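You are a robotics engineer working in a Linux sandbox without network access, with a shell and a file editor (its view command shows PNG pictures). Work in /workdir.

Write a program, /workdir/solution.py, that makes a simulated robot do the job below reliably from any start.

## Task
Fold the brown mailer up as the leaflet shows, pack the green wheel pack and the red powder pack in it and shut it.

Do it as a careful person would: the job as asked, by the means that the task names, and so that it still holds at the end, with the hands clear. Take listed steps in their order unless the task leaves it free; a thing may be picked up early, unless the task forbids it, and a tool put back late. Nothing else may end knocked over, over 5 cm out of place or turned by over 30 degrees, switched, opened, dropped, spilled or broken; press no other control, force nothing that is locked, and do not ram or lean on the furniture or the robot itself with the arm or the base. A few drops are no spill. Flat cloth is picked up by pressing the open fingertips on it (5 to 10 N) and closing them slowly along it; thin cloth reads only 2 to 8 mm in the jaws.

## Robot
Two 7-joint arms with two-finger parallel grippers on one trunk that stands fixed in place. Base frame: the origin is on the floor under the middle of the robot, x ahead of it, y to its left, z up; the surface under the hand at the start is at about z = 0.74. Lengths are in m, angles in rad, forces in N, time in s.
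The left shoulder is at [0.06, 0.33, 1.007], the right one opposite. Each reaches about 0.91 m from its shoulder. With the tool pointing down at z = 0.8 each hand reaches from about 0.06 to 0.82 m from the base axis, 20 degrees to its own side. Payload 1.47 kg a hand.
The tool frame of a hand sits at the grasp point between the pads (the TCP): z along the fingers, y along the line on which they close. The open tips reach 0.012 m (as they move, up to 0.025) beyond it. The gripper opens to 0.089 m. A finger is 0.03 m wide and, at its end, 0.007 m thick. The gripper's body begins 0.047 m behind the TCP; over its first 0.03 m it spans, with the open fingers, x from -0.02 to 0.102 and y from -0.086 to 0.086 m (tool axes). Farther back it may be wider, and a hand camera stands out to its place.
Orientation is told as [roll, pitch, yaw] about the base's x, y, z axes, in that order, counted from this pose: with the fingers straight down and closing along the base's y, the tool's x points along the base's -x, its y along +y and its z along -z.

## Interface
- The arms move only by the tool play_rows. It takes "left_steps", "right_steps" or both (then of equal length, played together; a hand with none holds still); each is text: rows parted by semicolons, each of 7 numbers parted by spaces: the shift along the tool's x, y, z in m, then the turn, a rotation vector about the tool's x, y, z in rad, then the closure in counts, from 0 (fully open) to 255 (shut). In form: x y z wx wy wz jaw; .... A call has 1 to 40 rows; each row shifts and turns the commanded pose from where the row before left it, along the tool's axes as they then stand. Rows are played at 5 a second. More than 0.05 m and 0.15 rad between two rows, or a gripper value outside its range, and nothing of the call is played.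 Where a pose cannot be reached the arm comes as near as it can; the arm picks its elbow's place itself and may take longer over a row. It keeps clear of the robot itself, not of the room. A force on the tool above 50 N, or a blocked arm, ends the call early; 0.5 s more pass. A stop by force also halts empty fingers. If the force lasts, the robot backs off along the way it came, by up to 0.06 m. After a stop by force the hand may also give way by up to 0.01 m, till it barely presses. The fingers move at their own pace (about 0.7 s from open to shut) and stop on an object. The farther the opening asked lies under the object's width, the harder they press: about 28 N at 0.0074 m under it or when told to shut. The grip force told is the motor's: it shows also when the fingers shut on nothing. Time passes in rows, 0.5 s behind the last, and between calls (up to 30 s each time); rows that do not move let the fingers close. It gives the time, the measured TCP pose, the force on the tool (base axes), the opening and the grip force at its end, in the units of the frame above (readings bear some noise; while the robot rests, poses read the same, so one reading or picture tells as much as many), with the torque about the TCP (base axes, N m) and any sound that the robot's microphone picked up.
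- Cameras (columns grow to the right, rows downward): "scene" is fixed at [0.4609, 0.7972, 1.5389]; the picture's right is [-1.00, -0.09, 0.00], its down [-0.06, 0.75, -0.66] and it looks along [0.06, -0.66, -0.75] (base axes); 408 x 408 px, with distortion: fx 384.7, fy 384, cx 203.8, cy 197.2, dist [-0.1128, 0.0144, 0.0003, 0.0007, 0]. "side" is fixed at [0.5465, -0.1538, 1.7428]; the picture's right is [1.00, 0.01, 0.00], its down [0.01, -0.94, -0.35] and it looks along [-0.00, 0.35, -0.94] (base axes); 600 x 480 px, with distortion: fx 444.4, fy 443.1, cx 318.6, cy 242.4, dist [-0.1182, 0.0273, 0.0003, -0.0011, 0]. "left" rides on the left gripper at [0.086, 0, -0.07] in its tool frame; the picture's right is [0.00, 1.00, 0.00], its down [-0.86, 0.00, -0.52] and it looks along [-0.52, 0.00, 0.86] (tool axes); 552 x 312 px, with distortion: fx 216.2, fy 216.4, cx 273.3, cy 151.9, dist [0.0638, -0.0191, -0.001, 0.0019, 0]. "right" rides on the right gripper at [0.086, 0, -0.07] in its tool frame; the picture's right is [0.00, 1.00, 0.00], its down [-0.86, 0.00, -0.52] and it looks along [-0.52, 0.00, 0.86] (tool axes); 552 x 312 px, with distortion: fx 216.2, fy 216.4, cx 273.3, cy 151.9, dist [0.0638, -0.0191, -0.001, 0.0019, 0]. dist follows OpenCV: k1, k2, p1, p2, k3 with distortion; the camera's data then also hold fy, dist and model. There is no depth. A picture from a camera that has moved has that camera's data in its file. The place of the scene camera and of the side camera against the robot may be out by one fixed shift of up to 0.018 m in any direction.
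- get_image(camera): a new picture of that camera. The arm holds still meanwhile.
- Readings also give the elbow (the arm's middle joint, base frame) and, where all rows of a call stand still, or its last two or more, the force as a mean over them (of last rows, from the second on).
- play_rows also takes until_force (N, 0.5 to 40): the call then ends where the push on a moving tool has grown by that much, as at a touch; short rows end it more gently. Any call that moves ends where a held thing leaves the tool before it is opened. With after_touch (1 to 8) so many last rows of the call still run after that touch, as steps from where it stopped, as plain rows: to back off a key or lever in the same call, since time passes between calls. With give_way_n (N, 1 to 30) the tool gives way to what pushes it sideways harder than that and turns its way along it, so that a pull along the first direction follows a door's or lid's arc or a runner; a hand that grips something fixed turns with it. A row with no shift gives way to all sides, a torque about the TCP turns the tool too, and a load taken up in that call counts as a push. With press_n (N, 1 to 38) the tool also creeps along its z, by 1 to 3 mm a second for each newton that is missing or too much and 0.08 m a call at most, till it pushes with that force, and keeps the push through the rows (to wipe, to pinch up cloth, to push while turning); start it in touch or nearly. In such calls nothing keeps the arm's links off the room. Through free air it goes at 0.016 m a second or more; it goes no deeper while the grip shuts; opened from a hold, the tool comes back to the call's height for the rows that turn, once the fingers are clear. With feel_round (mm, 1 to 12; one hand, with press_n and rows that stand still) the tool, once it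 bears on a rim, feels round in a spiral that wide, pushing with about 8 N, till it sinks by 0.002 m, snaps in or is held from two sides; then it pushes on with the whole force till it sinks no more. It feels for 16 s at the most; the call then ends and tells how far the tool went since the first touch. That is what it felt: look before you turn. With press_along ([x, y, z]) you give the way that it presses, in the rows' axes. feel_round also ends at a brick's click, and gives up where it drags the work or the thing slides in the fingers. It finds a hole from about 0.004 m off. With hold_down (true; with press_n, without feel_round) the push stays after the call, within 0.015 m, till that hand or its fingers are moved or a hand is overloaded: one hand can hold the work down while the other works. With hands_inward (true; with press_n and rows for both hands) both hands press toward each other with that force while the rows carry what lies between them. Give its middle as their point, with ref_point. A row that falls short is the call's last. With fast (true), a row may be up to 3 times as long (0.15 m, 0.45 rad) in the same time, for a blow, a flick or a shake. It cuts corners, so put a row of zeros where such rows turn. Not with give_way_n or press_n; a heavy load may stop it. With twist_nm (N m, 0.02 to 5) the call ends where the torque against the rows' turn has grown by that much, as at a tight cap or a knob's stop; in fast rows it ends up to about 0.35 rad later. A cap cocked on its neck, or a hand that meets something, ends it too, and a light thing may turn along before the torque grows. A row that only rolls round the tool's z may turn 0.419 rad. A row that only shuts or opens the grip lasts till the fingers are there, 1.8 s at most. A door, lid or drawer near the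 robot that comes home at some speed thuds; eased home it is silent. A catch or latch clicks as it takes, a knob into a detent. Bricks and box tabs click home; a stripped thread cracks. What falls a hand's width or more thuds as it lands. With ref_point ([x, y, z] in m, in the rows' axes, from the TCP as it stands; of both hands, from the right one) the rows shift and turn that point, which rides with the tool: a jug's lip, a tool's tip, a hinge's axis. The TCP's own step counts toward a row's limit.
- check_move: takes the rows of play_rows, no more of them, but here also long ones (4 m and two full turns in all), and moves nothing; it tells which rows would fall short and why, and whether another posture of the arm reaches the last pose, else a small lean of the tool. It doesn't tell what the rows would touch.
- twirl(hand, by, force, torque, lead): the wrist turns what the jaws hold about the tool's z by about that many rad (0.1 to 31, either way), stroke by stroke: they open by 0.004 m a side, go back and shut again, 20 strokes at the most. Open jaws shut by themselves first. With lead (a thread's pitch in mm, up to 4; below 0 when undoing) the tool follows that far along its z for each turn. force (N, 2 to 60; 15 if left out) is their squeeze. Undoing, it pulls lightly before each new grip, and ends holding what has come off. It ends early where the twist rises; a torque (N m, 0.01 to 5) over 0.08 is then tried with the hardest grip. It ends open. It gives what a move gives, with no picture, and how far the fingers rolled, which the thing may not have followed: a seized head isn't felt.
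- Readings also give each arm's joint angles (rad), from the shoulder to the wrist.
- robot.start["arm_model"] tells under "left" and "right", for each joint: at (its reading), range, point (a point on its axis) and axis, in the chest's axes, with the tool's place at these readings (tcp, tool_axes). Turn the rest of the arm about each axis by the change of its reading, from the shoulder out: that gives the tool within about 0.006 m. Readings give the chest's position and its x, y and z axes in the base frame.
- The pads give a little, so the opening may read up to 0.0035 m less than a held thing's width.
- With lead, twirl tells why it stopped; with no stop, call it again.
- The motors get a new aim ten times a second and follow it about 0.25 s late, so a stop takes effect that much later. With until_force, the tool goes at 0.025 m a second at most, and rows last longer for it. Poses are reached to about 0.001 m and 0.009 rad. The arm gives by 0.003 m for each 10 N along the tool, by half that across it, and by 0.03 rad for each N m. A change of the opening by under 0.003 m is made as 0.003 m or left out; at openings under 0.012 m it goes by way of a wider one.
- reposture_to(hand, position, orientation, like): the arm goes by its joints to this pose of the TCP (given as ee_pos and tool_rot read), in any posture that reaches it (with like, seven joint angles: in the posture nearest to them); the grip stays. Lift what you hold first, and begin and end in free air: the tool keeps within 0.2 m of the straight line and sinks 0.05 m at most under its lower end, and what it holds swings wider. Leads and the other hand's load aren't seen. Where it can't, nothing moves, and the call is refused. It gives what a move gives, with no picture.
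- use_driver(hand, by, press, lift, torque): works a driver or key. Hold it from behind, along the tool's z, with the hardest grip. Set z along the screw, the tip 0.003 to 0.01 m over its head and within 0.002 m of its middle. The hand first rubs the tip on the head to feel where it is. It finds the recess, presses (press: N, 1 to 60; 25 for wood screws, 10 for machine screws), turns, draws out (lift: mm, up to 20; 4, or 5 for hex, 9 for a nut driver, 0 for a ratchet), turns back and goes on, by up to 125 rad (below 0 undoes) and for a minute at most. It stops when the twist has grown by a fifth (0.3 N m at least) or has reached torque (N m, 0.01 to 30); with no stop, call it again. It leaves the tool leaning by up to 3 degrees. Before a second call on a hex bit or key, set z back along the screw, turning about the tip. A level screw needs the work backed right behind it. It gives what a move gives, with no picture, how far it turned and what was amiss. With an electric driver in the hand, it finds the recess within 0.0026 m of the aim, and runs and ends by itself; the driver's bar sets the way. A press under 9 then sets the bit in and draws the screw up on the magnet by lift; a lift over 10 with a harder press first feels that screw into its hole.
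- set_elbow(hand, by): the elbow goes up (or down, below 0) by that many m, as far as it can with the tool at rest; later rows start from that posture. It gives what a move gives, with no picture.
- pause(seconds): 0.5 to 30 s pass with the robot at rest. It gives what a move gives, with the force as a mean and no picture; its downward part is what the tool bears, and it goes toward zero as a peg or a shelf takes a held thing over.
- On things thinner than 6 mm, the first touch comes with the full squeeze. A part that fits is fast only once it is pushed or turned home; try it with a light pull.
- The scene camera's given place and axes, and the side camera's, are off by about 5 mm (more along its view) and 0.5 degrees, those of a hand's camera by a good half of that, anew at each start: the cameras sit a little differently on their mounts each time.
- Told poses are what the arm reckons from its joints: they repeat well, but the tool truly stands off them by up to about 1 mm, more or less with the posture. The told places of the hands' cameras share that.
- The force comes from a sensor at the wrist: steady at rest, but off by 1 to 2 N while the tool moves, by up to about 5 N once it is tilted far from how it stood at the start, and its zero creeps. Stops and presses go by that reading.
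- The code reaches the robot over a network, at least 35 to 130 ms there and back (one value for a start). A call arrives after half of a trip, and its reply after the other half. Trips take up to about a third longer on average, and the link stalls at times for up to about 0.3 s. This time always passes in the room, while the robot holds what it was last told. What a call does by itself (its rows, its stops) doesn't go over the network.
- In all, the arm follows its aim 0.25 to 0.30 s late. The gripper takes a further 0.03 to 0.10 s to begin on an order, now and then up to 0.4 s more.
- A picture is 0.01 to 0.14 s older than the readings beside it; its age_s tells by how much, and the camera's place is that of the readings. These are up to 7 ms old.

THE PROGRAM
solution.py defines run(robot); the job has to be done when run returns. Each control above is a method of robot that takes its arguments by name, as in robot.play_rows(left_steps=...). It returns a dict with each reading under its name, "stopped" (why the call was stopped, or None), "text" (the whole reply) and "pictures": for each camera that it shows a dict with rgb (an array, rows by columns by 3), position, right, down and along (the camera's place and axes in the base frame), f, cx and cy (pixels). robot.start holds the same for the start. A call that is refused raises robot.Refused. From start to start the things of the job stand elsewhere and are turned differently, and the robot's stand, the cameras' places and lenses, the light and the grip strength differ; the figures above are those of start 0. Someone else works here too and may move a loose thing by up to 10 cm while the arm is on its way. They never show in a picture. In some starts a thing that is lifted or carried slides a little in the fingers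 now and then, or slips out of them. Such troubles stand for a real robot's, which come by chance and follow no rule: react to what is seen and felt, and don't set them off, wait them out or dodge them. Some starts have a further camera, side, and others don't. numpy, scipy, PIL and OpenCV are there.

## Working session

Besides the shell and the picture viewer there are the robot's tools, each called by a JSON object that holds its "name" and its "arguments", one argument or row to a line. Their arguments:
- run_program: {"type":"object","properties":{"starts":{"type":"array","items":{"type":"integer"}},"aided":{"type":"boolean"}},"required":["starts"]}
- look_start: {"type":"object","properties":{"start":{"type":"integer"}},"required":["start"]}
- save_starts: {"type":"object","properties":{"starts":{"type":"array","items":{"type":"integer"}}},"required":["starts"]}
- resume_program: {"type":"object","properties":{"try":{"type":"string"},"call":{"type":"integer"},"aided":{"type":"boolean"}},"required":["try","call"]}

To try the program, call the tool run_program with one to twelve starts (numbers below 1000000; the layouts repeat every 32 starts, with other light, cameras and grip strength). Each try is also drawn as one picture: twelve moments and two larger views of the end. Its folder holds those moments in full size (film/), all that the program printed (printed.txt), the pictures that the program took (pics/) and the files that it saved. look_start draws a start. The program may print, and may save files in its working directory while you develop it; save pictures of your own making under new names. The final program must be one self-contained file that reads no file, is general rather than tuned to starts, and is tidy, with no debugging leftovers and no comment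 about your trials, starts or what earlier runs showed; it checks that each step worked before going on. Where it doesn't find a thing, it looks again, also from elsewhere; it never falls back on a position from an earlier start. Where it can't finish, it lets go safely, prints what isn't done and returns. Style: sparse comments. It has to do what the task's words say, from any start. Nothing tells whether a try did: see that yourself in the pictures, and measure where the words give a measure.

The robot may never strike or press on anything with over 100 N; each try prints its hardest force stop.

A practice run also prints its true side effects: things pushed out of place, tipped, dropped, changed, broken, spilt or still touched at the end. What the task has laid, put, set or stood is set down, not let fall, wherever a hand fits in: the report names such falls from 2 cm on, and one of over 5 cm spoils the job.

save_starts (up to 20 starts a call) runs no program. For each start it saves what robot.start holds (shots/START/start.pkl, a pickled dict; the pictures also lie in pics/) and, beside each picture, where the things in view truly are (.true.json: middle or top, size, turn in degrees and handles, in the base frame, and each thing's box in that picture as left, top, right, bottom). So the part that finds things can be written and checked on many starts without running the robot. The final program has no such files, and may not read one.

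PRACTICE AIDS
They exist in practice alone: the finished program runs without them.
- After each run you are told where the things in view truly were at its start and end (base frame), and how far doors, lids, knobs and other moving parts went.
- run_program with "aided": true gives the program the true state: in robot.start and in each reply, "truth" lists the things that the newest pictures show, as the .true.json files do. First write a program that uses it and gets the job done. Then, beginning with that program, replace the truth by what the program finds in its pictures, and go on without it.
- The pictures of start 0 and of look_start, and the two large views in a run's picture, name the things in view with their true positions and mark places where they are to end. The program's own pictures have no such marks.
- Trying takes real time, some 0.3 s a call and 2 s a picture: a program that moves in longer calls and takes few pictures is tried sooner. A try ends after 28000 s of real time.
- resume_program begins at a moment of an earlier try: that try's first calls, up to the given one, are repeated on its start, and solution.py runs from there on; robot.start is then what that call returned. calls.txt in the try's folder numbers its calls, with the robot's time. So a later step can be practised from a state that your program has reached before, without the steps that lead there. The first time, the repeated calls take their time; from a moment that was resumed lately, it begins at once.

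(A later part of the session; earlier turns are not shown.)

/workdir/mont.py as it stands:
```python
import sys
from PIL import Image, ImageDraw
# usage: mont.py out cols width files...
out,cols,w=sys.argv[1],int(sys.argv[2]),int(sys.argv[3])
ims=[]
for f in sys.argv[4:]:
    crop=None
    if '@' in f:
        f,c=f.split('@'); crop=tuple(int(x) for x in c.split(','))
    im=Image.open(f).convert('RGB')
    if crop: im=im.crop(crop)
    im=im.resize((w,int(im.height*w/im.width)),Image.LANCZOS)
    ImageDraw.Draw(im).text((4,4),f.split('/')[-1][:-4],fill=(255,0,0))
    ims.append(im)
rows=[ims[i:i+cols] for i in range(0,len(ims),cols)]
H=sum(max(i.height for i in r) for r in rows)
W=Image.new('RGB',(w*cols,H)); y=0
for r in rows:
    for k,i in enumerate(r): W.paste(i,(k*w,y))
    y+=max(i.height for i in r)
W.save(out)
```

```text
truly, parts that move: brown mailer left inner wall turns from 90 (shut) to 0 (open) degrees: 0 at the start, -0.2 to 109.4 on the way, 99.2 at the end; brown mailer left wall top turns from 90 (shut) to 0 (open) degrees: 0 at the start, -0.8 to 80 on the way, 80 at the end; brown mailer left front ear turns from 90 (shut) to 0 (open) degrees: -0 at the start, -0.1 to 142.4 on the way, 89.5 at the end; brown mailer left outer wall turns from 90 (shut) to 0 (open) degrees: -0 at the start, -0 to 90.4 on the way, 89.6 at the end; brown mailer left back ear turns from 90 (shut) to 0 (open) degrees: 0 at the start, -1.5 to 142.5 on the way, 89.5 at the end; brown mailer front wall turns from 90 (shut) to 0 (open) degrees: 0 at the start, 0 to 133.2 on the way, 90.1 at the end; brown mailer tuck flap turns from 90 (shut) to 0 (open) degrees: -0 at the start, -0 to 124.6 on the way, 88.1 at the end; brown mailer lid turns from 90 (shut) to 0 (open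) degrees: -0 at the start, -3.2 to 91.5 on the way, 91.4 at the end
The mailer is folded, packed and shut.

start 99: the program ran to its end; ended at 828 s after 372 calls; force stops 0; side effects: none; picture: runs/088_start99/film.png
truly, at the start (base frame, m): brown mailer middle [0.572, 0.066, 0.741], turned -130.0 degrees; green wheel pack middle [0.57, 0.44, 0.75], turned -115.0 degrees; brown mailer inside top [0.575, 0.063, 0.743], turned -130.0 degrees; red powder pack middle [0.584, -0.228, 0.749], turned -38.0 degrees; brown mailer right inner wall middle [0.453, -0.075, 0.741], turned to 0.0 degrees (shut 90.0, open 0.0); brown mailer right wall top middle [0.475, -0.048, 0.741], turned to 0.0 degrees (shut 90.0, open 0.0); brown mailer right outer wall middle [0.498, -0.022, 0.741], turned to -0.0 degrees (shut 90.0, open 0.0); brown mailer right back ear middle [0.569, -0.068, 0.741], turned to 0.0 degrees (shut 90.0, open 0.0); brown mailer right front ear middle [0.441, 0.041, 0.741], turned to -0.0 degrees (shut 90.0, open 0.0); brown mailer right lid wing middle [0.64, -0.116, 0.741], turned to 0.0 degrees (shut 90.0, open 0.0); brown mailer left front ear middle [0.575, 0.199, 0.741], turned to -0.0 degrees (shut 90.0, open 0.0); brown mailer front wall middle [0.507, 0.121, 0.741], turned to 0.0 degrees (shut 90.0, open 0.0); brown mailer back wall middle [0.637, 0.01, 0.741], turned to -0.0 degrees (shut 90.0, open 0.0); brown mailer left outer wall middle [0.646, 0.154, 0.741], turned to -0.0 degrees (shut 90.0, open 0.0); brown mailer lid middle [0.701, -0.044, 0.741], turned to -0.0 degrees (shut 90.0, open 0.0); brown mailer left wall top middle [0.669, 0.18, 0.741], turned to 0.0 degrees (shut 90.0, open 0.0)
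truly, at the end (base frame, m): brown mailer middle [0.575, 0.001, 0.741], turned -91.0 degrees; green wheel pack middle [0.579, 0.032, 0.753], turned -177.0 degrees; brown mailer inside top [0.579, 0.001, 0.743], turned -91.0 degrees; red powder pack middle [0.577, -0.036, 0.752], turned 176.0 degrees; brown mailer right wall top middle [0.574, -0.079, 0.805], turned to 82.8 degrees (shut 90.0, open 0.0); brown mailer left wall top middle [0.577, 0.082, 0.805], turned to 80.5 degrees (shut 90.0, open 0.0); brown mailer right lid wing middle [0.575, -0.069, 0.78], turned to 92.9 degrees (shut 90.0, open 0.0); brown mailer left lid wing middle [0.578, 0.072, 0.78], turned to 94.7 degrees (shut 90.0, open 0.0); brown mailer right outer wall middle [0.574, -0.082, 0.773], turned to 89.6 degrees (shut 90.0, open 0.0); brown mailer right inner wall middle [0.574, -0.075, 0.774], turned to 96.5 degrees (shut 90.0, open 0.0); brown mailer left outer wall middle [0.577, 0.085, 0.773], turned to 89.6 degrees (shut 90.0, open 0.0); brown mailer right front ear middle [0.543, -0.078, 0.772], turned to 89.5 degrees (shut 90.0, open 0.0); brown mailer left inner wall middle [0.577, 0.078, 0.775], turned to 98.7 degrees (shut 90.0, open 0.0); brown mailer left front ear middle [0.547, 0.082, 0.772], turned to 89.5 degrees (shut 90.0, open 0.0); brown mailer right back ear middle [0.604, -0.079, 0.771], turned to 89.5 degrees (shut 90.0, open 0.0); brown mailer left back ear middle [0.607, 0.081, 0.771], turned to 89.5 degrees (shut 90.0, open 0.0)
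truly, parts that move: brown mailer right inner wall turns from 90 (shut) to 0 (open) degrees: 0 at the start, 0 to 109.5 on the way, 96.5 at the end; brown mailer right wall top turns from 90 (shut) to 0 (open) degrees: 0 at the start, 0 to 82.8 on the way, 82.8 at the end; brown mailer right outer wall turns from 90 (shut) to 0 (open) degrees: -0 at the start, -0 to 90.4 on the way, 89.6 at the end; brown mailer right back ear turns from 90 (shut) to 0 (open) degrees: 0 at the start, -0.9 to 142.9 on the way, 89.5 at the end; brown mailer right front ear turns from 90 (shut) to 0 (open) degrees: -0 at the start, -0 to 143.1 on the way, 89.5 at the end; brown mailer right lid wing turns from 90 (shut) to 0 (open) degrees: 0 at the start, 0 to 156.1 on the way, 92.9 at the end; brown mailer left front ear turns from 90 (shut) to 0 (open) degrees: -0 at the start, -0 to 142.6 on the way, 89.5 at the end; brown mailer front wall turns from 90 (shut) to 0 (open) degrees: 0 at the start, 0 to 132.4 on the way, 89.8 at the end
The mailer is folded, packed and shut.
```

```bash
cd /workdir && F=""; for s in 81 89 90 91 92 93 94 95 96 97 98 99; do f=$(ls runs/088_start$s/pics/*_right.png | sort -V | tail -2 | head -1); cp $f /tmp/s$s.png; F="$F /tmp/s$s.png@150,30,400,260"; done; python mont.py /tmp/m.png 4 380 $F; cmp solution.py runs/088_start99/solution.py && echo same; sed -n 262,300p runs/088_start95/calls.txt | tr '\n' ';'
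```

```text
same
262 594.2 s get_image;263 594.4 s get_image;264 596.2 s play_rows;265 596.4 s get_image;266 596.5 s get_image;267 597.8 s play_rows;268 599.6 s play_rows;269 599.7 s get_image;270 602.0 s play_rows;271 604.4 s reposture_to;272 604.5 s get_image;273 612.5 s reposture_to;274 613.8 s play_rows;275 613.9 s get_image;276 615.8 s play_rows;277 617.5 s play_rows;278 619.2 s play_rows;279 620.2 s play_rows;280 621.2 s play_rows;281 622.7 s reposture_to;282 622.8 s get_image;283 625.8 s play_rows;284 629.7 s play_rows;285 631.7 s play_rows;286 633.2 s play_rows;287 634.6 s play_rows;288 635.6 s play_rows;289 637.6 s reposture_to;290 643.6 s reposture_to;291 645.1 s play_rows;292 646.6 s play_rows;293 646.7 s get_image;294 649.0 s play_rows;295 650.5 s play_rows;296 650.6 s get_image;297 653.0 s play_rows;298 659.6 s reposture_to;299 659.7 s get_image;300 661.9 s reposture_to;
```

View /tmp/m.png

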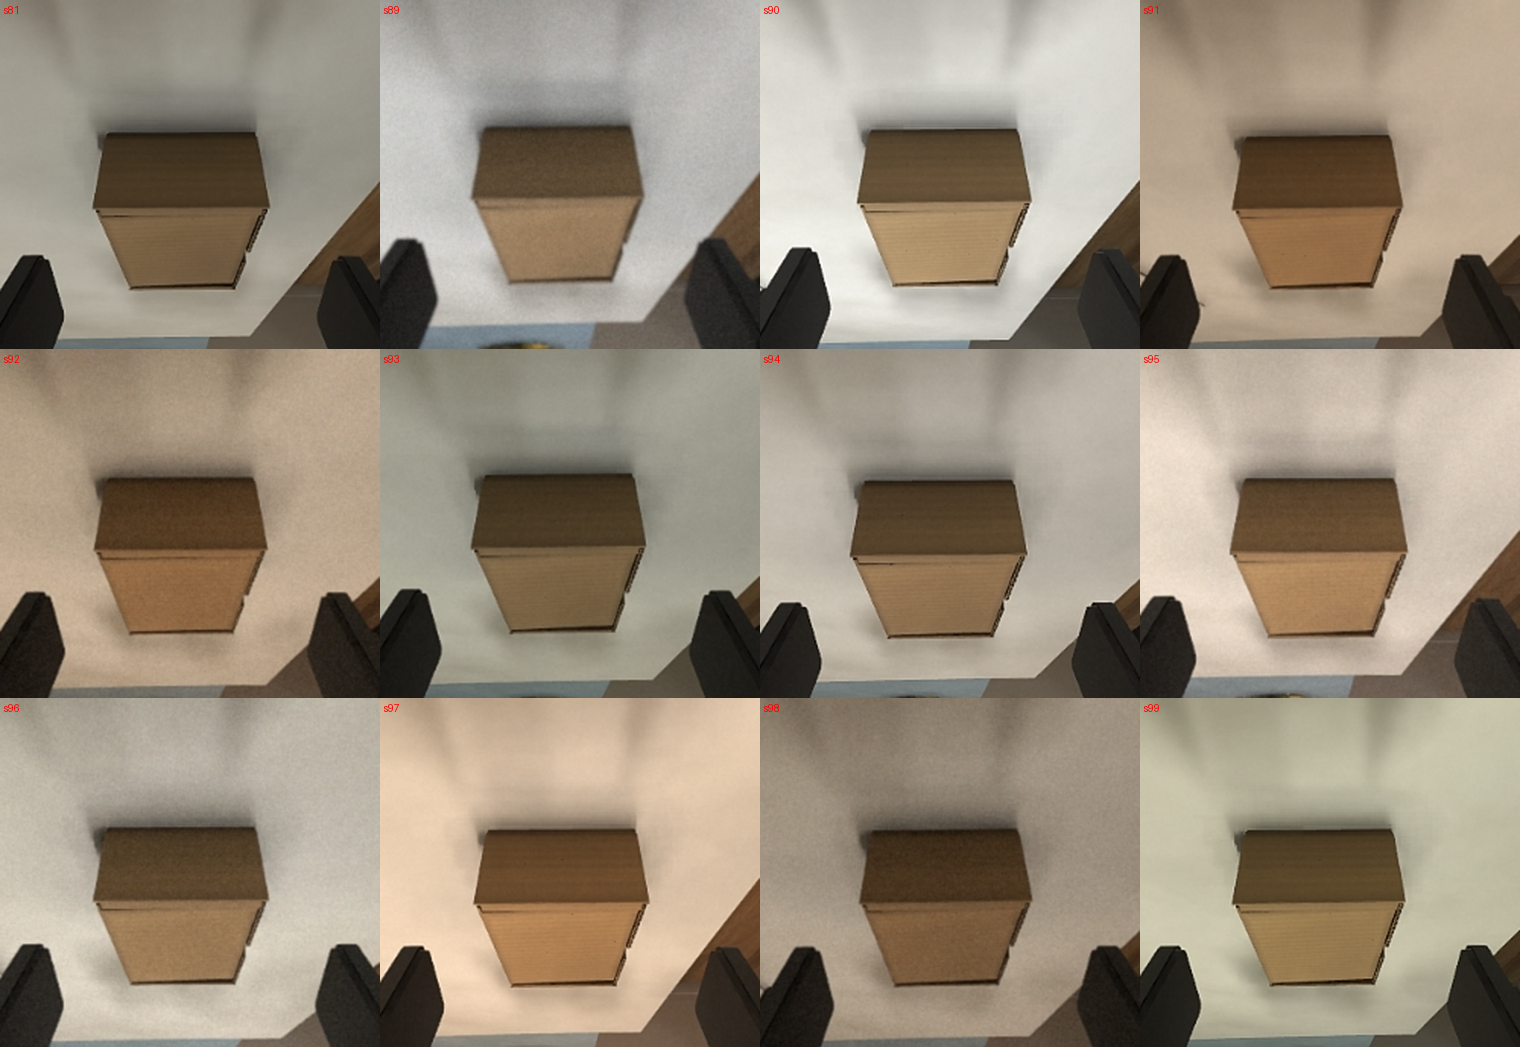

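View /workdir/runs/088_start95/film.png

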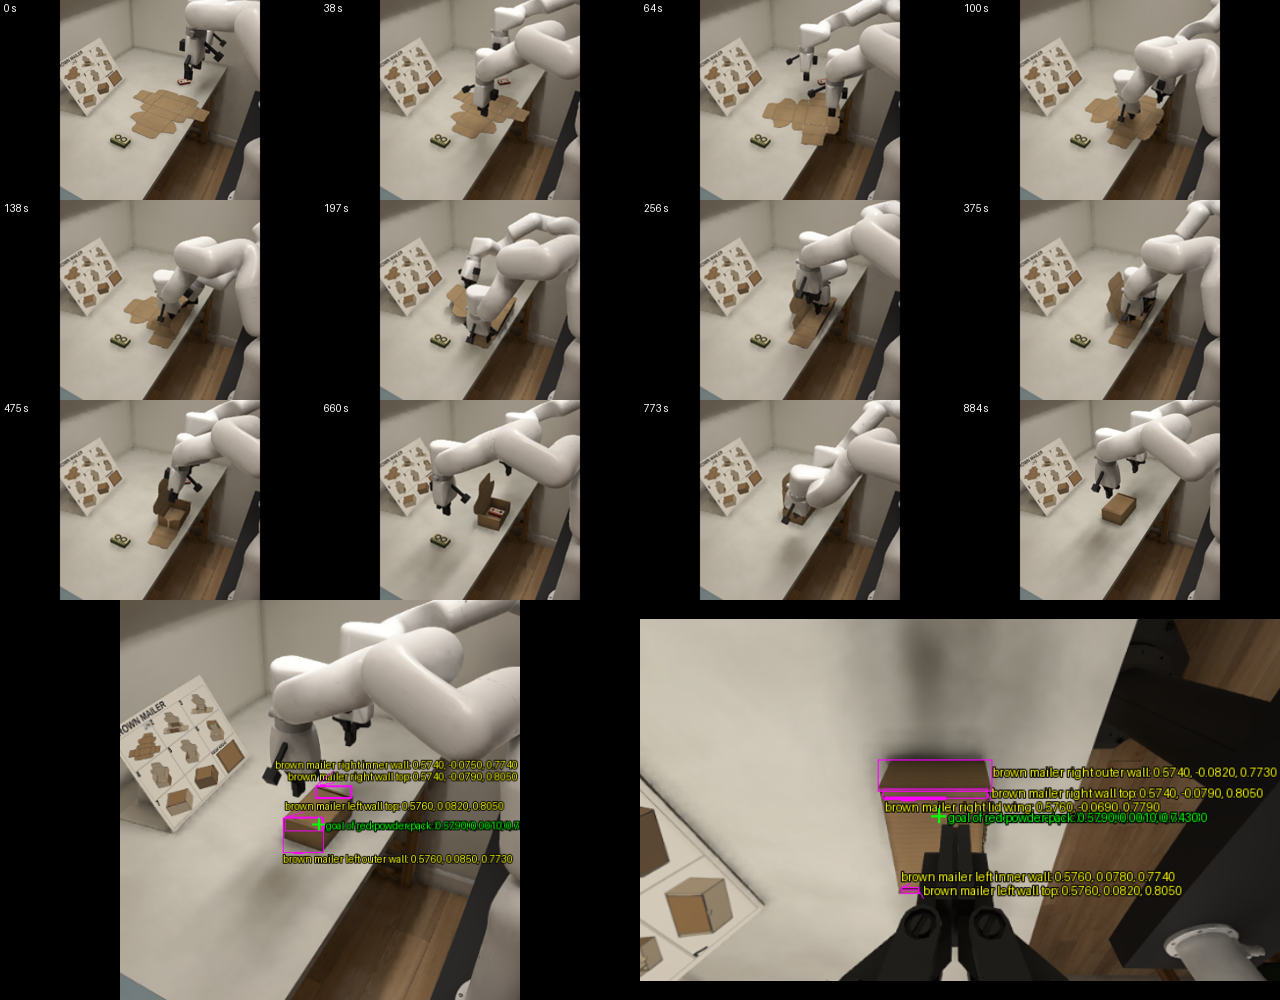

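{"name": "run_program", "arguments": {
  "starts": [100,101,102,103,104,105,106,107,108,109,146,112]
}}

```text
start 100: the program ran to its end; ended at 835 s after 372 calls; force stops 0; side effects: none; picture: runs/089_start100/film.png
truly, at the start (base frame, m): brown mailer middle [0.547, 0.012, 0.741], turned -104.0 degrees; green wheel pack middle [0.6, 0.312, 0.75], turned -20.0 degrees; brown mailer inside top [0.551, 0.011, 0.743], turned -104.0 degrees; red powder pack middle [0.57, -0.27, 0.749], turned 171.0 degrees; brown mailer right inner wall middle [0.502, -0.166, 0.741], turned to 0.0 degrees (shut 90.0, open 0.0); brown mailer right wall top middle [0.51, -0.133, 0.741], turned to 0.0 degrees (shut 90.0, open 0.0); brown mailer right front ear middle [0.44, -0.068, 0.741], turned to -0.0 degrees (shut 90.0, open 0.0); brown mailer right outer wall middle [0.519, -0.099, 0.741], turned to -0.0 degrees (shut 90.0, open 0.0); brown mailer right back ear middle [0.603, -0.109, 0.741], turned to 0.0 degrees (shut 90.0, open 0.0); brown mailer front wall middle [0.465, 0.033, 0.741], turned to 0.0 degrees (shut 90.0, open 0.0); brown mailer left front ear middle [0.492, 0.133, 0.741], turned to -0.0 degrees (shut 90.0, open 0.0); brown mailer back wall middle [0.63, -0.009, 0.741], turned to -0.0 degrees (shut 90.0, open 0.0); brown mailer left wall top middle [0.584, 0.157, 0.741], turned to 0.0 degrees (shut 90.0, open 0.0); brown mailer right lid wing middle [0.688, -0.122, 0.741], turned to 0.0 degrees (shut 90.0, open 0.0); brown mailer left outer wall middle [0.576, 0.123, 0.741], turned to -0.0 degrees (shut 90.0, open 0.0); brown mailer left inner wall middle [0.593, 0.19, 0.741], turned to 0.0 degrees (shut 90.0, open 0.0)
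truly, at the end (base frame, m): brown mailer middle [0.574, 0.002, 0.741], turned -90.0 degrees; green wheel pack middle [0.575, 0.034, 0.753], turned 4.0 degrees; brown mailer inside top [0.578, 0.002, 0.743], turned -90.0 degrees; red powder pack middle [0.574, -0.035, 0.752], turned 176.0 degrees; brown mailer right wall top middle [0.573, -0.078, 0.805], turned to 84.2 degrees (shut 90.0, open 0.0); brown mailer left wall top middle [0.574, 0.082, 0.805], turned to 84.9 degrees (shut 90.0, open 0.0); brown mailer right lid wing middle [0.575, -0.069, 0.78], turned to 92.1 degrees (shut 90.0, open 0.0); brown mailer left lid wing middle [0.576, 0.074, 0.78], turned to 91.1 degrees (shut 90.0, open 0.0); brown mailer right outer wall middle [0.573, -0.081, 0.773], turned to 89.6 degrees (shut 90.0, open 0.0); brown mailer right inner wall middle [0.573, -0.074, 0.774], turned to 95.1 degrees (shut 90.0, open 0.0); brown mailer right front ear middle [0.543, -0.078, 0.772], turned to 89.5 degrees (shut 90.0, open 0.0); brown mailer left outer wall middle [0.574, 0.086, 0.773], turned to 89.6 degrees (shut 90.0, open 0.0); brown mailer left inner wall middle [0.574, 0.079, 0.774], turned to 94.4 degrees (shut 90.0, open 0.0); brown mailer left front ear middle [0.544, 0.082, 0.772], turned to 89.5 degrees (shut 90.0, open 0.0); brown mailer right back ear middle [0.603, -0.078, 0.772], turned to 89.5 degrees (shut 90.0, open 0.0); brown mailer left back ear middle [0.604, 0.082, 0.772], turned to 89.5 degrees (shut 90.0, open 0.0)
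truly, parts that move: brown mailer right inner wall turns from 90 (shut) to 0 (open) degrees: 0 at the start, 0 to 105.2 on the way, 95.1 at the end; brown mailer right wall top turns from 90 (shut) to 0 (open) degrees: 0 at the start, 0 to 84.2 on the way, 84.2 at the end; brown mailer right front ear turns from 90 (shut) to 0 (open) degrees: -0 at the start, -0 to 144.6 on the way, 89.5 at the end; brown mailer right outer wall turns from 90 (shut) to 0 (open) degrees: -0 at the start, -0 to 90.4 on the way, 89.6 at the end; brown mailer right back ear turns from 90 (shut) to 0 (open) degrees: 0 at the start, -1.6 to 141.2 on the way, 89.5 at the end; brown mailer front wall turns from 90 (shut) to 0 (open) degrees: 0 at the start, 0 to 131.3 on the way, 90.1 at the end; brown mailer left front ear turns from 90 (shut) to 0 (open) degrees: -0 at the start, -0 to 144.9 on the way, 89.5 at the end; brown mailer back wall turns from 90 (shut) to 0 (open) degrees: -0 at the start, -0 to 90.8 on the way, 90.2 at the end
The mailer is folded, packed and shut.

start 101: the program ran to its end; ended at 872 s after 384 calls; force stops 0; side effects: none; picture: runs/089_start101/film.png
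truly, at the start (base frame, m): brown mailer middle [0.629, 0.005, 0.741], turned 137.0 degrees; green wheel pack middle [0.632, 0.312, 0.75], turned 158.0 degrees; brown mailer inside top [0.626, 0.002, 0.743], turned 137.0 degrees; red powder pack middle [0.62, -0.305, 0.749], turned -106.0 degrees; brown mailer tuck flap middle [0.458, -0.177, 0.741], turned to -0.0 degrees (shut 90.0, open 0.0); brown mailer lid middle [0.513, -0.118, 0.741], turned to -0.0 degrees (shut 90.0, open 0.0); brown mailer right lid wing middle [0.444, -0.053, 0.741], turned to 0.0 degrees (shut 90.0, open 0.0); brown mailer left lid wing middle [0.582, -0.184, 0.741], turned to 0.0 degrees (shut 90.0, open 0.0); brown mailer back wall middle [0.57, -0.057, 0.741], turned to -0.0 degrees (shut 90.0, open 0.0); brown mailer right back ear middle [0.496, 0.015, 0.741], turned to 0.0 degrees (shut 90.0, open 0.0); brown mailer left back ear middle [0.647, -0.127, 0.741], turned to 0.0 degrees (shut 90.0, open 0.0); brown mailer right inner wall middle [0.495, 0.131, 0.741], turned to 0.0 degrees (shut 90.0, open 0.0); brown mailer right wall top middle [0.52, 0.108, 0.741], turned to 0.0 degrees (shut 90.0, open 0.0); brown mailer right outer wall middle [0.545, 0.084, 0.741], turned to -0.0 degrees (shut 90.0, open 0.0); brown mailer right front ear middle [0.611, 0.137, 0.741], turned to -0.0 degrees (shut 90.0, open 0.0); brown mailer left outer wall middle [0.713, -0.074, 0.741], turned to -0.0 degrees (shut 90.0, open 0.0)
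truly, at the end (base frame, m): brown mailer middle [0.574, 0.001, 0.741], turned -91.0 degrees; green wheel pack middle [0.577, 0.033, 0.753], turned -178.0 degrees; brown mailer inside top [0.578, 0.001, 0.743], turned -91.0 degrees; red powder pack middle [0.575, -0.035, 0.752], turned -4.0 degrees; brown mailer right wall top middle [0.572, -0.079, 0.805], turned to 83.3 degrees (shut 90.0, open 0.0); brown mailer left wall top middle [0.576, 0.081, 0.805], turned to 85.9 degrees (shut 90.0, open 0.0); brown mailer right lid wing middle [0.573, -0.069, 0.78], turned to 93.7 degrees (shut 90.0, open 0.0); brown mailer left lid wing middle [0.577, 0.071, 0.78], turned to 93.9 degrees (shut 90.0, open 0.0); brown mailer right outer wall middle [0.572, -0.082, 0.773], turned to 89.6 degrees (shut 90.0, open 0.0); brown mailer right inner wall middle [0.572, -0.075, 0.774], turned to 96.0 degrees (shut 90.0, open 0.0); brown mailer right front ear middle [0.542, -0.078, 0.772], turned to 89.5 degrees (shut 90.0, open 0.0); brown mailer left outer wall middle [0.576, 0.085, 0.773], turned to 89.6 degrees (shut 90.0, open 0.0); brown mailer left inner wall middle [0.576, 0.077, 0.774], turned to 93.4 degrees (shut 90.0, open 0.0); brown mailer left front ear middle [0.545, 0.082, 0.772], turned to 89.5 degrees (shut 90.0, open 0.0); brown mailer right back ear middle [0.602, -0.08, 0.771], turned to 89.5 degrees (shut 90.0, open 0.0); brown mailer left back ear middle [0.606, 0.08, 0.771], turned to 89.5 degrees (shut 90.0, open 0.0)
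truly, parts that move: brown mailer tuck flap turns from 90 (shut) to 0 (open) degrees: -0 at the start, -0 to 126.2 on the way, 88.8 at the end; brown mailer lid turns from 90 (shut) to 0 (open) degrees: -0 at the start, -2.1 to 90.8 on the way, 90.8 at the end; brown mailer right lid wing turns from 90 (shut) to 0 (open) degrees: 0 at the start, -0.2 to 157.4 on the way, 93.7 at the end; brown mailer left lid wing turns from 90 (shut) to 0 (open) degrees: 0 at the start, 0 to 157.6 on the way, 93.9 at the end; brown mailer back wall turns from 90 (shut) to 0 (open) degrees: -0 at the start, -0 to 90.9 on the way, 90.4 at the end; brown mailer right back ear turns from 90 (shut) to 0 (open) degrees: 0 at the start, -0.8 to 144.4 on the way, 89.5 at the end; brown mailer left back ear turns from 90 (shut) to 0 (open) degrees: 0 at the start, -0.8 to 142 on the way, 89.5 at the end; brown mailer right inner wall turns from 90 (shut) to 0 (open) degrees: 0 at the start, 0 to 109.2 on the way, 96 at the end
The mailer is folded, packed and shut.

start 102: the program ran to its end; ended at 798 s after 359 calls; force stops 0; side effects: none; picture: runs/089_start102/film.png
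truly, at the start (base frame, m): brown mailer middle [0.505, -0.071, 0.741], turned -129.0 degrees; green wheel pack middle [0.544, 0.305, 0.75], turned 30.0 degrees; brown mailer inside top [0.508, -0.074, 0.743], turned -129.0 degrees; red powder pack middle [0.5, -0.364, 0.749], turned -144.0 degrees; brown mailer left front ear middle [0.505, 0.062, 0.741], turned to -0.0 degrees (shut 90.0, open 0.0); brown mailer right inner wall middle [0.388, -0.214, 0.741], turned to 0.0 degrees (shut 90.0, open 0.0); brown mailer right wall top middle [0.41, -0.188, 0.741], turned to 0.0 degrees (shut 90.0, open 0.0); brown mailer right outer wall middle [0.432, -0.161, 0.741], turned to -0.0 degrees (shut 90.0, open 0.0); brown mailer right back ear middle [0.504, -0.205, 0.741], turned to 0.0 degrees (shut 90.0, open 0.0); brown mailer front wall middle [0.439, -0.018, 0.741], turned to 0.0 degrees (shut 90.0, open 0.0); brown mailer right front ear middle [0.374, -0.099, 0.741], turned to -0.0 degrees (shut 90.0, open 0.0); brown mailer left outer wall middle [0.577, 0.018, 0.741], turned to -0.0 degrees (shut 90.0, open 0.0); brown mailer left wall top middle [0.599, 0.045, 0.741], turned to 0.0 degrees (shut 90.0, open 0.0); brown mailer left inner wall middle [0.621, 0.071, 0.741], turned to 0.0 degrees (shut 90.0, open 0.0); brown mailer right lid wing middle [0.576, -0.252, 0.741], turned to 0.0 degrees (shut 90.0, open 0.0); brown mailer back wall middle [0.571, -0.126, 0.741], turned to -0.0 degrees (shut 90.0, open 0.0)
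truly, at the end (base frame, m): brown mailer middle [0.575, 0.001, 0.741], turned -89.0 degrees; green wheel pack middle [0.578, 0.035, 0.753], turned 4.0 degrees; brown mailer inside top [0.579, 0.001, 0.743], turned -89.0 degrees; red powder pack middle [0.576, -0.034, 0.752], turned 178.0 degrees; brown mailer right wall top middle [0.576, -0.08, 0.805], turned to 82.3 degrees (shut 90.0, open 0.0); brown mailer left wall top middle [0.574, 0.081, 0.805], turned to 80.2 degrees (shut 90.0, open 0.0); brown mailer right lid wing middle [0.578, -0.07, 0.78], turned to 92.2 degrees (shut 90.0, open 0.0); brown mailer right outer wall middle [0.576, -0.083, 0.773], turned to 89.6 degrees (shut 90.0, open 0.0); brown mailer right inner wall middle [0.576, -0.076, 0.774], turned to 97.0 degrees (shut 90.0, open 0.0); brown mailer left lid wing middle [0.576, 0.073, 0.78], turned to 90.2 degrees (shut 90.0, open 0.0); brown mailer left outer wall middle [0.574, 0.084, 0.773], turned to 89.6 degrees (shut 90.0, open 0.0); brown mailer left inner wall middle [0.574, 0.077, 0.775], turned to 99.0 degrees (shut 90.0, open 0.0); brown mailer left front ear middle [0.544, 0.08, 0.772], turned to 89.5 degrees (shut 90.0, open 0.0); brown mailer right back ear middle [0.606, -0.079, 0.771], turned to 89.5 degrees (shut 90.0, open 0.0); brown mailer left back ear middle [0.604, 0.081, 0.771], turned to 89.5 degrees (shut 90.0, open 0.0); brown mailer lid middle [0.577, 0.001, 0.803], turned to 91.3 degrees (shut 90.0, open 0.0)
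truly, parts that move: brown mailer left front ear turns from 90 (shut) to 0 (open) degrees: -0 at the start, -0 to 141.1 on the way, 89.5 at the end; brown mailer right inner wall turns from 90 (shut) to 0 (open) degrees: 0 at the start, 0 to 108.6 on the way, 97 at the end; brown mailer right wall top turns from 90 (shut) to 0 (open) degrees: 0 at the start, 0 to 82.3 on the way, 82.3 at the end; brown mailer right outer wall turns from 90 (shut) to 0 (open) degrees: -0 at the start, -0 to 90.4 on the way, 89.6 at the end; brown mailer right back ear turns from 90 (shut) to 0 (open) degrees: 0 at the start, -1.6 to 143.6 on the way, 89.5 at the end; brown mailer front wall turns from 90 (shut) to 0 (open) degrees: 0 at the start, 0 to 132.1 on the way, 90.1 at the end; brown mailer right front ear turns from 90 (shut) to 0 (open) degrees: -0 at the start, -0 to 143.8 on the way, 89.5 at the end; brown mailer left outer wall turns from 90 (shut) to 0 (open) degrees: -0 at the start, -0 to 90.4 on the way, 89.6 at the end
The mailer is folded, packed and shut.

start 103: the program ran to its end; ended at 810 s after 361 calls; force stops 0; side effects: none; picture: runs/089_start103/film.png
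truly, at the start (base frame, m): brown mailer middle [0.523, 0.143, 0.741], turned -103.0 degrees; green wheel pack middle [0.584, 0.456, 0.75], turned -153.0 degrees; brown mailer inside top [0.527, 0.143, 0.743], turned -103.0 degrees; red powder pack middle [0.623, -0.223, 0.749], turned 89.0 degrees; brown mailer left inner wall middle [0.565, 0.323, 0.741], turned to 0.0 degrees (shut 90.0, open 0.0); brown mailer left front ear middle [0.465, 0.263, 0.741], turned to -0.0 degrees (shut 90.0, open 0.0); brown mailer left wall top middle [0.557, 0.29, 0.741], turned to 0.0 degrees (shut 90.0, open 0.0); brown mailer left outer wall middle [0.549, 0.256, 0.741], turned to -0.0 degrees (shut 90.0, open 0.0); brown mailer front wall middle [0.44, 0.163, 0.741], turned to 0.0 degrees (shut 90.0, open 0.0); brown mailer left back ear middle [0.629, 0.226, 0.741], turned to 0.0 degrees (shut 90.0, open 0.0); brown mailer right inner wall middle [0.482, -0.036, 0.741], turned to 0.0 degrees (shut 90.0, open 0.0); brown mailer right wall top middle [0.49, -0.003, 0.741], turned to 0.0 degrees (shut 90.0, open 0.0); brown mailer right front ear middle [0.418, 0.061, 0.741], turned to -0.0 degrees (shut 90.0, open 0.0); brown mailer right outer wall middle [0.498, 0.031, 0.741], turned to -0.0 degrees (shut 90.0, open 0.0); brown mailer back wall middle [0.607, 0.124, 0.741], turned to -0.0 degrees (shut 90.0, open 0.0); brown mailer left lid wing middle [0.71, 0.198, 0.741], turned to 0.0 degrees (shut 90.0, open 0.0)
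truly, at the end (base frame, m): brown mailer middle [0.574, 0.0, 0.741], turned -90.0 degrees; green wheel pack middle [0.576, 0.031, 0.753], turned -175.0 degrees; brown mailer inside top [0.578, 0.0, 0.743], turned -90.0 degrees; red powder pack middle [0.575, -0.038, 0.752], turned -2.0 degrees; brown mailer right wall top middle [0.573, -0.08, 0.805], turned to 83.9 degrees (shut 90.0, open 0.0); brown mailer left wall top middle [0.574, 0.08, 0.805], turned to 86.4 degrees (shut 90.0, open 0.0); brown mailer right lid wing middle [0.575, -0.071, 0.78], turned to 92.0 degrees (shut 90.0, open 0.0); brown mailer right outer wall middle [0.573, -0.083, 0.773], turned to 89.6 degrees (shut 90.0, open 0.0); brown mailer left lid wing middle [0.576, 0.071, 0.78], turned to 92.4 degrees (shut 90.0, open 0.0); brown mailer right inner wall middle [0.573, -0.076, 0.774], turned to 95.4 degrees (shut 90.0, open 0.0); brown mailer right front ear middle [0.543, -0.08, 0.772], turned to 89.5 degrees (shut 90.0, open 0.0); brown mailer left outer wall middle [0.574, 0.084, 0.773], turned to 89.6 degrees (shut 90.0, open 0.0); brown mailer left inner wall middle [0.574, 0.076, 0.774], turned to 93.0 degrees (shut 90.0, open 0.0); brown mailer left front ear middle [0.544, 0.08, 0.772], turned to 89.5 degrees (shut 90.0, open 0.0); brown mailer right back ear middle [0.603, -0.08, 0.771], turned to 89.5 degrees (shut 90.0, open 0.0); brown mailer left back ear middle [0.604, 0.08, 0.771], turned to 89.5 degrees (shut 90.0, open 0.0)
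truly, parts that move: brown mailer left inner wall turns from 90 (shut) to 0 (open) degrees: 0 at the start, 0 to 109.2 on the way, 93 at the end; brown mailer left front ear turns from 90 (shut) to 0 (open) degrees: -0 at the start, -0 to 143.2 on the way, 89.5 at the end; brown mailer left wall top turns from 90 (shut) to 0 (open) degrees: 0 at the start, -0.5 to 86.5 on the way, 86.4 at the end; brown mailer left outer wall turns from 90 (shut) to 0 (open) degrees: -0 at the start, -0 to 90.4 on the way, 89.6 at the end; brown mailer front wall turns from 90 (shut) to 0 (open) degrees: 0 at the start, 0 to 132.3 on the way, 89.8 at the end; brown mailer left back ear turns from 90 (shut) to 0 (open) degrees: 0 at the start, -1.7 to 142.3 on the way, 89.5 at the end; brown mailer right inner wall turns from 90 (shut) to 0 (open) degrees: 0 at the start, 0 to 110 on the way, 95.4 at the end; brown mailer right wall top turns from 90 (shut) to 0 (open) degrees: 0 at the start, 0 to 83.9 on the way, 83.9 at the end
The mailer is folded, packed and shut.

start 104: the program ran to its end; ended at 876 s after 379 calls; force stops 0; side effects: none; picture: runs/089_start104/film.png
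truly, at the start (base frame, m): brown mailer middle [0.533, 0.006, 0.741], turned -105.0 degrees; green wheel pack middle [0.6, 0.354, 0.75], turned -176.0 degrees; brown mailer inside top [0.537, 0.004, 0.743], turned -105.0 degrees; red powder pack middle [0.637, -0.262, 0.749], turned 147.0 degrees; brown mailer right inner wall middle [0.485, -0.172, 0.741], turned to 0.0 degrees (shut 90.0, open 0.0); brown mailer right wall top middle [0.494, -0.139, 0.741], turned to 0.0 degrees (shut 90.0, open 0.0); brown mailer left front ear middle [0.478, 0.127, 0.741], turned to -0.0 degrees (shut 90.0, open 0.0); brown mailer right back ear middle [0.587, -0.116, 0.741], turned to 0.0 degrees (shut 90.0, open 0.0); brown mailer right outer wall middle [0.503, -0.106, 0.741], turned to -0.0 degrees (shut 90.0, open 0.0); brown mailer right lid wing middle [0.672, -0.13, 0.741], turned to 0.0 degrees (shut 90.0, open 0.0); brown mailer front wall middle [0.451, 0.028, 0.741], turned to 0.0 degrees (shut 90.0, open 0.0); brown mailer left outer wall middle [0.563, 0.117, 0.741], turned to -0.0 degrees (shut 90.0, open 0.0); brown mailer left wall top middle [0.572, 0.15, 0.741], turned to 0.0 degrees (shut 90.0, open 0.0); brown mailer left inner wall middle [0.58, 0.183, 0.741], turned to 0.0 degrees (shut 90.0, open 0.0); brown mailer right front ear middle [0.425, -0.073, 0.741], turned to -0.0 degrees (shut 90.0, open 0.0); brown mailer left back ear middle [0.641, 0.084, 0.741], turned to 0.0 degrees (shut 90.0, open 0.0)
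truly, at the end (base frame, m): brown mailer middle [0.573, 0.001, 0.741], turned -91.0 degrees; green wheel pack middle [0.575, 0.033, 0.753], turned -177.0 degrees; brown mailer inside top [0.577, 0.001, 0.743], turned -91.0 degrees; red powder pack middle [0.575, -0.036, 0.752], turned -3.0 degrees; brown mailer right wall top middle [0.573, -0.079, 0.805], turned to 85.7 degrees (shut 90.0, open 0.0); brown mailer left wall top middle [0.574, 0.082, 0.805], turned to 84.9 degrees (shut 90.0, open 0.0); brown mailer right lid wing middle [0.574, -0.07, 0.781], turned to 91.5 degrees (shut 90.0, open 0.0); brown mailer left lid wing middle [0.575, 0.072, 0.781], turned to 93.3 degrees (shut 90.0, open 0.0); brown mailer right outer wall middle [0.573, -0.082, 0.773], turned to 89.6 degrees (shut 90.0, open 0.0); brown mailer right inner wall middle [0.573, -0.075, 0.774], turned to 93.7 degrees (shut 90.0, open 0.0); brown mailer right front ear middle [0.542, -0.078, 0.772], turned to 89.5 degrees (shut 90.0, open 0.0); brown mailer left outer wall middle [0.574, 0.085, 0.773], turned to 89.6 degrees (shut 90.0, open 0.0); brown mailer left inner wall middle [0.574, 0.078, 0.774], turned to 94.5 degrees (shut 90.0, open 0.0); brown mailer left front ear middle [0.544, 0.082, 0.772], turned to 89.5 degrees (shut 90.0, open 0.0); brown mailer right back ear middle [0.603, -0.079, 0.771], turned to 89.5 degrees (shut 90.0, open 0.0); brown mailer left back ear middle [0.604, 0.081, 0.771], turned to 89.5 degrees (shut 90.0, open 0.0)
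truly, parts that move: brown mailer right inner wall turns from 90 (shut) to 0 (open) degrees: 0 at the start, 0 to 102.9 on the way, 93.7 at the end; brown mailer right wall top turns from 90 (shut) to 0 (open) degrees: 0 at the start, 0 to 85.7 on the way, 85.7 at the end; brown mailer left front ear turns from 90 (shut) to 0 (open) degrees: -0 at the start, -0 to 143.3 on the way, 89.5 at the end; brown mailer right back ear turns from 90 (shut) to 0 (open) degrees: 0 at the start, -1.5 to 143.5 on the way, 89.5 at the end; brown mailer right outer wall turns from 90 (shut) to 0 (open) degrees: -0 at the start, -0 to 90.4 on the way, 89.6 at the end; brown mailer right lid wing turns from 90 (shut) to 0 (open) degrees: 0 at the start, -0.4 to 153.8 on the way, 91.5 at the end; brown mailer front wall turns from 90 (shut) to 0 (open) degrees: 0 at the start, 0 to 131.5 on the way, 90 at the end; brown mailer left outer wall turns from 90 (shut) to 0 (open) degrees: -0 at the start, -0 to 90.4 on the way, 89.6 at the end
The mailer is folded, packed and shut.

start 105: the program ran to its end; ended at 873 s after 374 calls; force stops 0; side effects: none; picture: runs/089_start105/film.png
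truly, at the start (base frame, m): brown mailer middle [0.479, 0.038, 0.741], turned -122.0 degrees; green wheel pack middle [0.566, 0.377, 0.75], turned 78.0 degrees; brown mailer inside top [0.482, 0.036, 0.743], turned -122.0 degrees; red powder pack middle [0.556, -0.257, 0.749], turned 56.0 degrees; brown mailer left front ear middle [0.463, 0.171, 0.741], turned to -0.0 degrees (shut 90.0, open 0.0); brown mailer left inner wall middle [0.577, 0.193, 0.741], turned to 0.0 degrees (shut 90.0, open 0.0); brown mailer left wall top middle [0.559, 0.164, 0.741], turned to 0.0 degrees (shut 90.0, open 0.0); brown mailer right inner wall middle [0.38, -0.118, 0.741], turned to 0.0 degrees (shut 90.0, open 0.0); brown mailer right wall top middle [0.399, -0.089, 0.741], turned to 0.0 degrees (shut 90.0, open 0.0); brown mailer right back ear middle [0.494, -0.095, 0.741], turned to 0.0 degrees (shut 90.0, open 0.0); brown mailer left outer wall middle [0.54, 0.135, 0.741], turned to -0.0 degrees (shut 90.0, open 0.0); brown mailer right outer wall middle [0.417, -0.059, 0.741], turned to -0.0 degrees (shut 90.0, open 0.0); brown mailer right lid wing middle [0.571, -0.133, 0.741], turned to 0.0 degrees (shut 90.0, open 0.0); brown mailer front wall middle [0.407, 0.083, 0.741], turned to 0.0 degrees (shut 90.0, open 0.0); brown mailer right front ear middle [0.352, -0.005, 0.741], turned to -0.0 degrees (shut 90.0, open 0.0); brown mailer back wall middle [0.551, -0.008, 0.741], turned to -0.0 degrees (shut 90.0, open 0.0)
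truly, at the end (base frame, m): brown mailer middle [0.577, 0.001, 0.741], turned -90.0 degrees; green wheel pack middle [0.577, 0.033, 0.753], turned 4.0 degrees; brown mailer inside top [0.581, 0.001, 0.743], turned -90.0 degrees; red powder pack middle [0.577, -0.036, 0.752], turned -4.0 degrees; brown mailer right wall top middle [0.577, -0.079, 0.805], turned to 82.8 degrees (shut 90.0, open 0.0); brown mailer left wall top middle [0.578, 0.082, 0.805], turned to 85.6 degrees (shut 90.0, open 0.0); brown mailer right lid wing middle [0.579, -0.069, 0.78], turned to 93.6 degrees (shut 90.0, open 0.0); brown mailer right outer wall middle [0.577, -0.082, 0.773], turned to 89.6 degrees (shut 90.0, open 0.0); brown mailer left lid wing middle [0.579, 0.072, 0.78], turned to 93.4 degrees (shut 90.0, open 0.0); brown mailer right inner wall middle [0.577, -0.075, 0.774], turned to 96.5 degrees (shut 90.0, open 0.0); brown mailer right front ear middle [0.547, -0.079, 0.772], turned to 89.5 degrees (shut 90.0, open 0.0); brown mailer left outer wall middle [0.578, 0.085, 0.773], turned to 89.6 degrees (shut 90.0, open 0.0); brown mailer left inner wall middle [0.578, 0.078, 0.774], turned to 93.7 degrees (shut 90.0, open 0.0); brown mailer left front ear middle [0.547, 0.082, 0.772], turned to 89.5 degrees (shut 90.0, open 0.0); brown mailer right back ear middle [0.607, -0.079, 0.771], turned to 89.5 degrees (shut 90.0, open 0.0); brown mailer left back ear middle [0.608, 0.081, 0.771], turned to 89.5 degrees (shut 90.0, open 0.0)
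truly, parts that move: brown mailer left front ear turns from 90 (shut) to 0 (open) degrees: -0 at the start, -0 to 141.3 on the way, 89.5 at the end; brown mailer left inner wall turns from 90 (shut) to 0 (open) degrees: 0 at the start, 0 to 109.7 on the way, 93.7 at the end; brown mailer left wall top turns from 90 (shut) to 0 (open) degrees: 0 at the start, -0.5 to 85.7 on the way, 85.6 at the end; brown mailer right inner wall turns from 90 (shut) to 0 (open) degrees: 0 at the start, 0 to 108.9 on the way, 96.5 at the end; brown mailer right wall top turns from 90 (shut) to 0 (open) degrees: 0 at the start, 0 to 82.8 on the way, 82.8 at the end; brown mailer right back ear turns from 90 (shut) to 0 (open) degrees: 0 at the start, -1.5 to 145.6 on the way, 89.5 at the end; brown mailer left outer wall turns from 90 (shut) to 0 (open) degrees: -0 at the start, -0 to 90.4 on the way, 89.6 at the end; brown mailer right outer wall turns from 90 (shut) to 0 (open) degrees: -0 at the start, -0 to 90.4 on the way, 89.6 at the end
The mailer is folded, packed and shut.

start 106: the program ran to its end; ended at 822 s after 361 calls; force stops 0; side effects: none; picture: runs/089_start106/film.png
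truly, at the start (base frame, m): brown mailer middle [0.477, 0.003, 0.741], turned -64.0 degrees; green wheel pack middle [0.59, 0.267, 0.75], turned -136.0 degrees; brown mailer inside top [0.481, 0.005, 0.743], turned -64.0 degrees; red powder pack middle [0.553, -0.345, 0.749], turned 46.0 degrees; brown mailer right front ear middle [0.446, -0.127, 0.741], turned to -0.0 degrees (shut 90.0, open 0.0); brown mailer right wall top middle [0.542, -0.132, 0.741], turned to 0.0 degrees (shut 90.0, open 0.0); brown mailer right outer wall middle [0.527, -0.101, 0.741], turned to -0.0 degrees (shut 90.0, open 0.0); brown mailer right inner wall middle [0.557, -0.163, 0.741], turned to 0.0 degrees (shut 90.0, open 0.0); brown mailer left wall top middle [0.412, 0.138, 0.741], turned to 0.0 degrees (shut 90.0, open 0.0); brown mailer left front ear middle [0.357, 0.06, 0.741], turned to -0.0 degrees (shut 90.0, open 0.0); brown mailer left outer wall middle [0.427, 0.107, 0.741], turned to -0.0 degrees (shut 90.0, open 0.0); brown mailer front wall middle [0.4, -0.034, 0.741], turned to 0.0 degrees (shut 90.0, open 0.0); brown mailer left inner wall middle [0.398, 0.169, 0.741], turned to 0.0 degrees (shut 90.0, open 0.0); brown mailer left back ear middle [0.508, 0.133, 0.741], turned to 0.0 degrees (shut 90.0, open 0.0); brown mailer right back ear middle [0.598, -0.054, 0.741], turned to 0.0 degrees (shut 90.0, open 0.0); brown mailer back wall middle [0.554, 0.04, 0.741], turned to -0.0 degrees (shut 90.0, open 0.0)
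truly, at the end (base frame, m): brown mailer middle [0.578, 0.003, 0.741], turned -90.0 degrees; green wheel pack middle [0.578, 0.033, 0.753], turned 5.0 degrees; brown mailer inside top [0.582, 0.003, 0.743], turned -90.0 degrees; red powder pack middle [0.58, -0.035, 0.752], turned -2.0 degrees; brown mailer right wall top middle [0.578, -0.077, 0.805], turned to 83.1 degrees (shut 90.0, open 0.0); brown mailer left wall top middle [0.577, 0.083, 0.805], turned to 83.7 degrees (shut 90.0, open 0.0); brown mailer right lid wing middle [0.579, -0.068, 0.781], turned to 92.7 degrees (shut 90.0, open 0.0); brown mailer right outer wall middle [0.578, -0.081, 0.773], turned to 89.6 degrees (shut 90.0, open 0.0); brown mailer right inner wall middle [0.578, -0.074, 0.774], turned to 96.2 degrees (shut 90.0, open 0.0); brown mailer left lid wing middle [0.579, 0.074, 0.781], turned to 92.7 degrees (shut 90.0, open 0.0); brown mailer right front ear middle [0.548, -0.077, 0.772], turned to 89.5 degrees (shut 90.0, open 0.0); brown mailer left outer wall middle [0.577, 0.086, 0.773], turned to 89.6 degrees (shut 90.0, open 0.0); brown mailer left inner wall middle [0.577, 0.079, 0.774], turned to 95.7 degrees (shut 90.0, open 0.0); brown mailer left front ear middle [0.547, 0.083, 0.772], turned to 89.5 degrees (shut 90.0, open 0.0); brown mailer right back ear middle [0.608, -0.077, 0.771], turned to 89.5 degrees (shut 90.0, open 0.0); brown mailer left back ear middle [0.607, 0.083, 0.771], turned to 89.5 degrees (shut 90.0, open 0.0)
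truly, parts that move: brown mailer right front ear turns from 90 (shut) to 0 (open) degrees: -0 at the start, -0 to 143.3 on the way, 89.5 at the end; brown mailer right wall top turns from 90 (shut) to 0 (open) degrees: 0 at the start, 0 to 83.1 on the way, 83.1 at the end; brown mailer right outer wall turns from 90 (shut) to 0 (open) degrees: -0 at the start, -0 to 90.4 on the way, 89.6 at the end; brown mailer right inner wall turns from 90 (shut) to 0 (open) degrees: 0 at the start, 0 to 109.4 on the way, 96.2 at the end; brown mailer left wall top turns from 90 (shut) to 0 (open) degrees: 0 at the start, -0.5 to 83.7 on the way, 83.7 at the end; brown mailer left front ear turns from 90 (shut) to 0 (open) degrees: -0 at the start, -0 to 141.5 on the way, 89.5 at the end; brown mailer left outer wall turns from 90 (shut) to 0 (open) degrees: -0 at the start, -0 to 90.4 on the way, 89.6 at the end; brown mailer front wall turns from 90 (shut) to 0 (open) degrees: 0 at the start, 0 to 132.5 on the way, 89.8 at the end
The mailer is folded, packed and shut.

start 107: the program ran to its end; ended at 860 s after 387 calls; force stops 0; side effects: none; picture: runs/089_start107/film.png
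truly, at the start (base frame, m): brown mailer middle [0.594, -0.046, 0.741], turned 66.0 degrees; green wheel pack middle [0.636, 0.304, 0.75], turned 19.0 degrees; brown mailer inside top [0.59, -0.044, 0.743], turned 66.0 degrees; red powder pack middle [0.639, -0.349, 0.749], turned -76.0 degrees; brown mailer left inner wall middle [0.52, -0.215, 0.741], turned to 0.0 degrees (shut 90.0, open 0.0); brown mailer left wall top middle [0.534, -0.183, 0.741], turned to 0.0 degrees (shut 90.0, open 0.0); brown mailer left outer wall middle [0.547, -0.151, 0.741], turned to -0.0 degrees (shut 90.0, open 0.0); brown mailer left front ear middle [0.629, -0.175, 0.741], turned to -0.0 degrees (shut 90.0, open 0.0); brown mailer left back ear middle [0.475, -0.107, 0.741], turned to 0.0 degrees (shut 90.0, open 0.0); brown mailer right lid wing middle [0.476, 0.109, 0.741], turned to 0.0 degrees (shut 90.0, open 0.0); brown mailer lid middle [0.438, 0.022, 0.741], turned to -0.0 degrees (shut 90.0, open 0.0); brown mailer tuck flap middle [0.365, 0.054, 0.741], turned to -0.0 degrees (shut 90.0, open 0.0); brown mailer right back ear middle [0.558, 0.083, 0.741], turned to 0.0 degrees (shut 90.0, open 0.0); brown mailer left lid wing middle [0.4, -0.065, 0.741], turned to 0.0 degrees (shut 90.0, open 0.0); brown mailer back wall middle [0.515, -0.012, 0.741], turned to -0.0 degrees (shut 90.0, open 0.0); brown mailer front wall middle [0.672, -0.08, 0.741], turned to 0.0 degrees (shut 90.0, open 0.0)
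truly, at the end (base frame, m): brown mailer middle [0.576, -0.001, 0.741], turned -91.0 degrees; green wheel pack middle [0.578, 0.032, 0.753], turned 3.0 degrees; brown mailer inside top [0.58, -0.001, 0.743], turned -91.0 degrees; red powder pack middle [0.577, -0.037, 0.752], turned -3.0 degrees; brown mailer right wall top middle [0.576, -0.081, 0.805], turned to 83.4 degrees (shut 90.0, open 0.0); brown mailer left wall top middle [0.577, 0.08, 0.805], turned to 82.9 degrees (shut 90.0, open 0.0); brown mailer right lid wing middle [0.577, -0.072, 0.78], turned to 92.5 degrees (shut 90.0, open 0.0); brown mailer right outer wall middle [0.576, -0.084, 0.773], turned to 89.6 degrees (shut 90.0, open 0.0); brown mailer right inner wall middle [0.576, -0.077, 0.774], turned to 95.9 degrees (shut 90.0, open 0.0); brown mailer left lid wing middle [0.579, 0.071, 0.78], turned to 91.0 degrees (shut 90.0, open 0.0); brown mailer right front ear middle [0.545, -0.08, 0.772], turned to 89.5 degrees (shut 90.0, open 0.0); brown mailer left outer wall middle [0.577, 0.083, 0.773], turned to 89.6 degrees (shut 90.0, open 0.0); brown mailer left inner wall middle [0.577, 0.076, 0.774], turned to 96.4 degrees (shut 90.0, open 0.0); brown mailer left front ear middle [0.547, 0.08, 0.772], turned to 89.5 degrees (shut 90.0, open 0.0); brown mailer left back ear middle [0.607, 0.079, 0.771], turned to 89.5 degrees (shut 90.0, open 0.0); brown mailer lid middle [0.577, -0.001, 0.803], turned to 91.3 degrees (shut 90.0, open 0.0)
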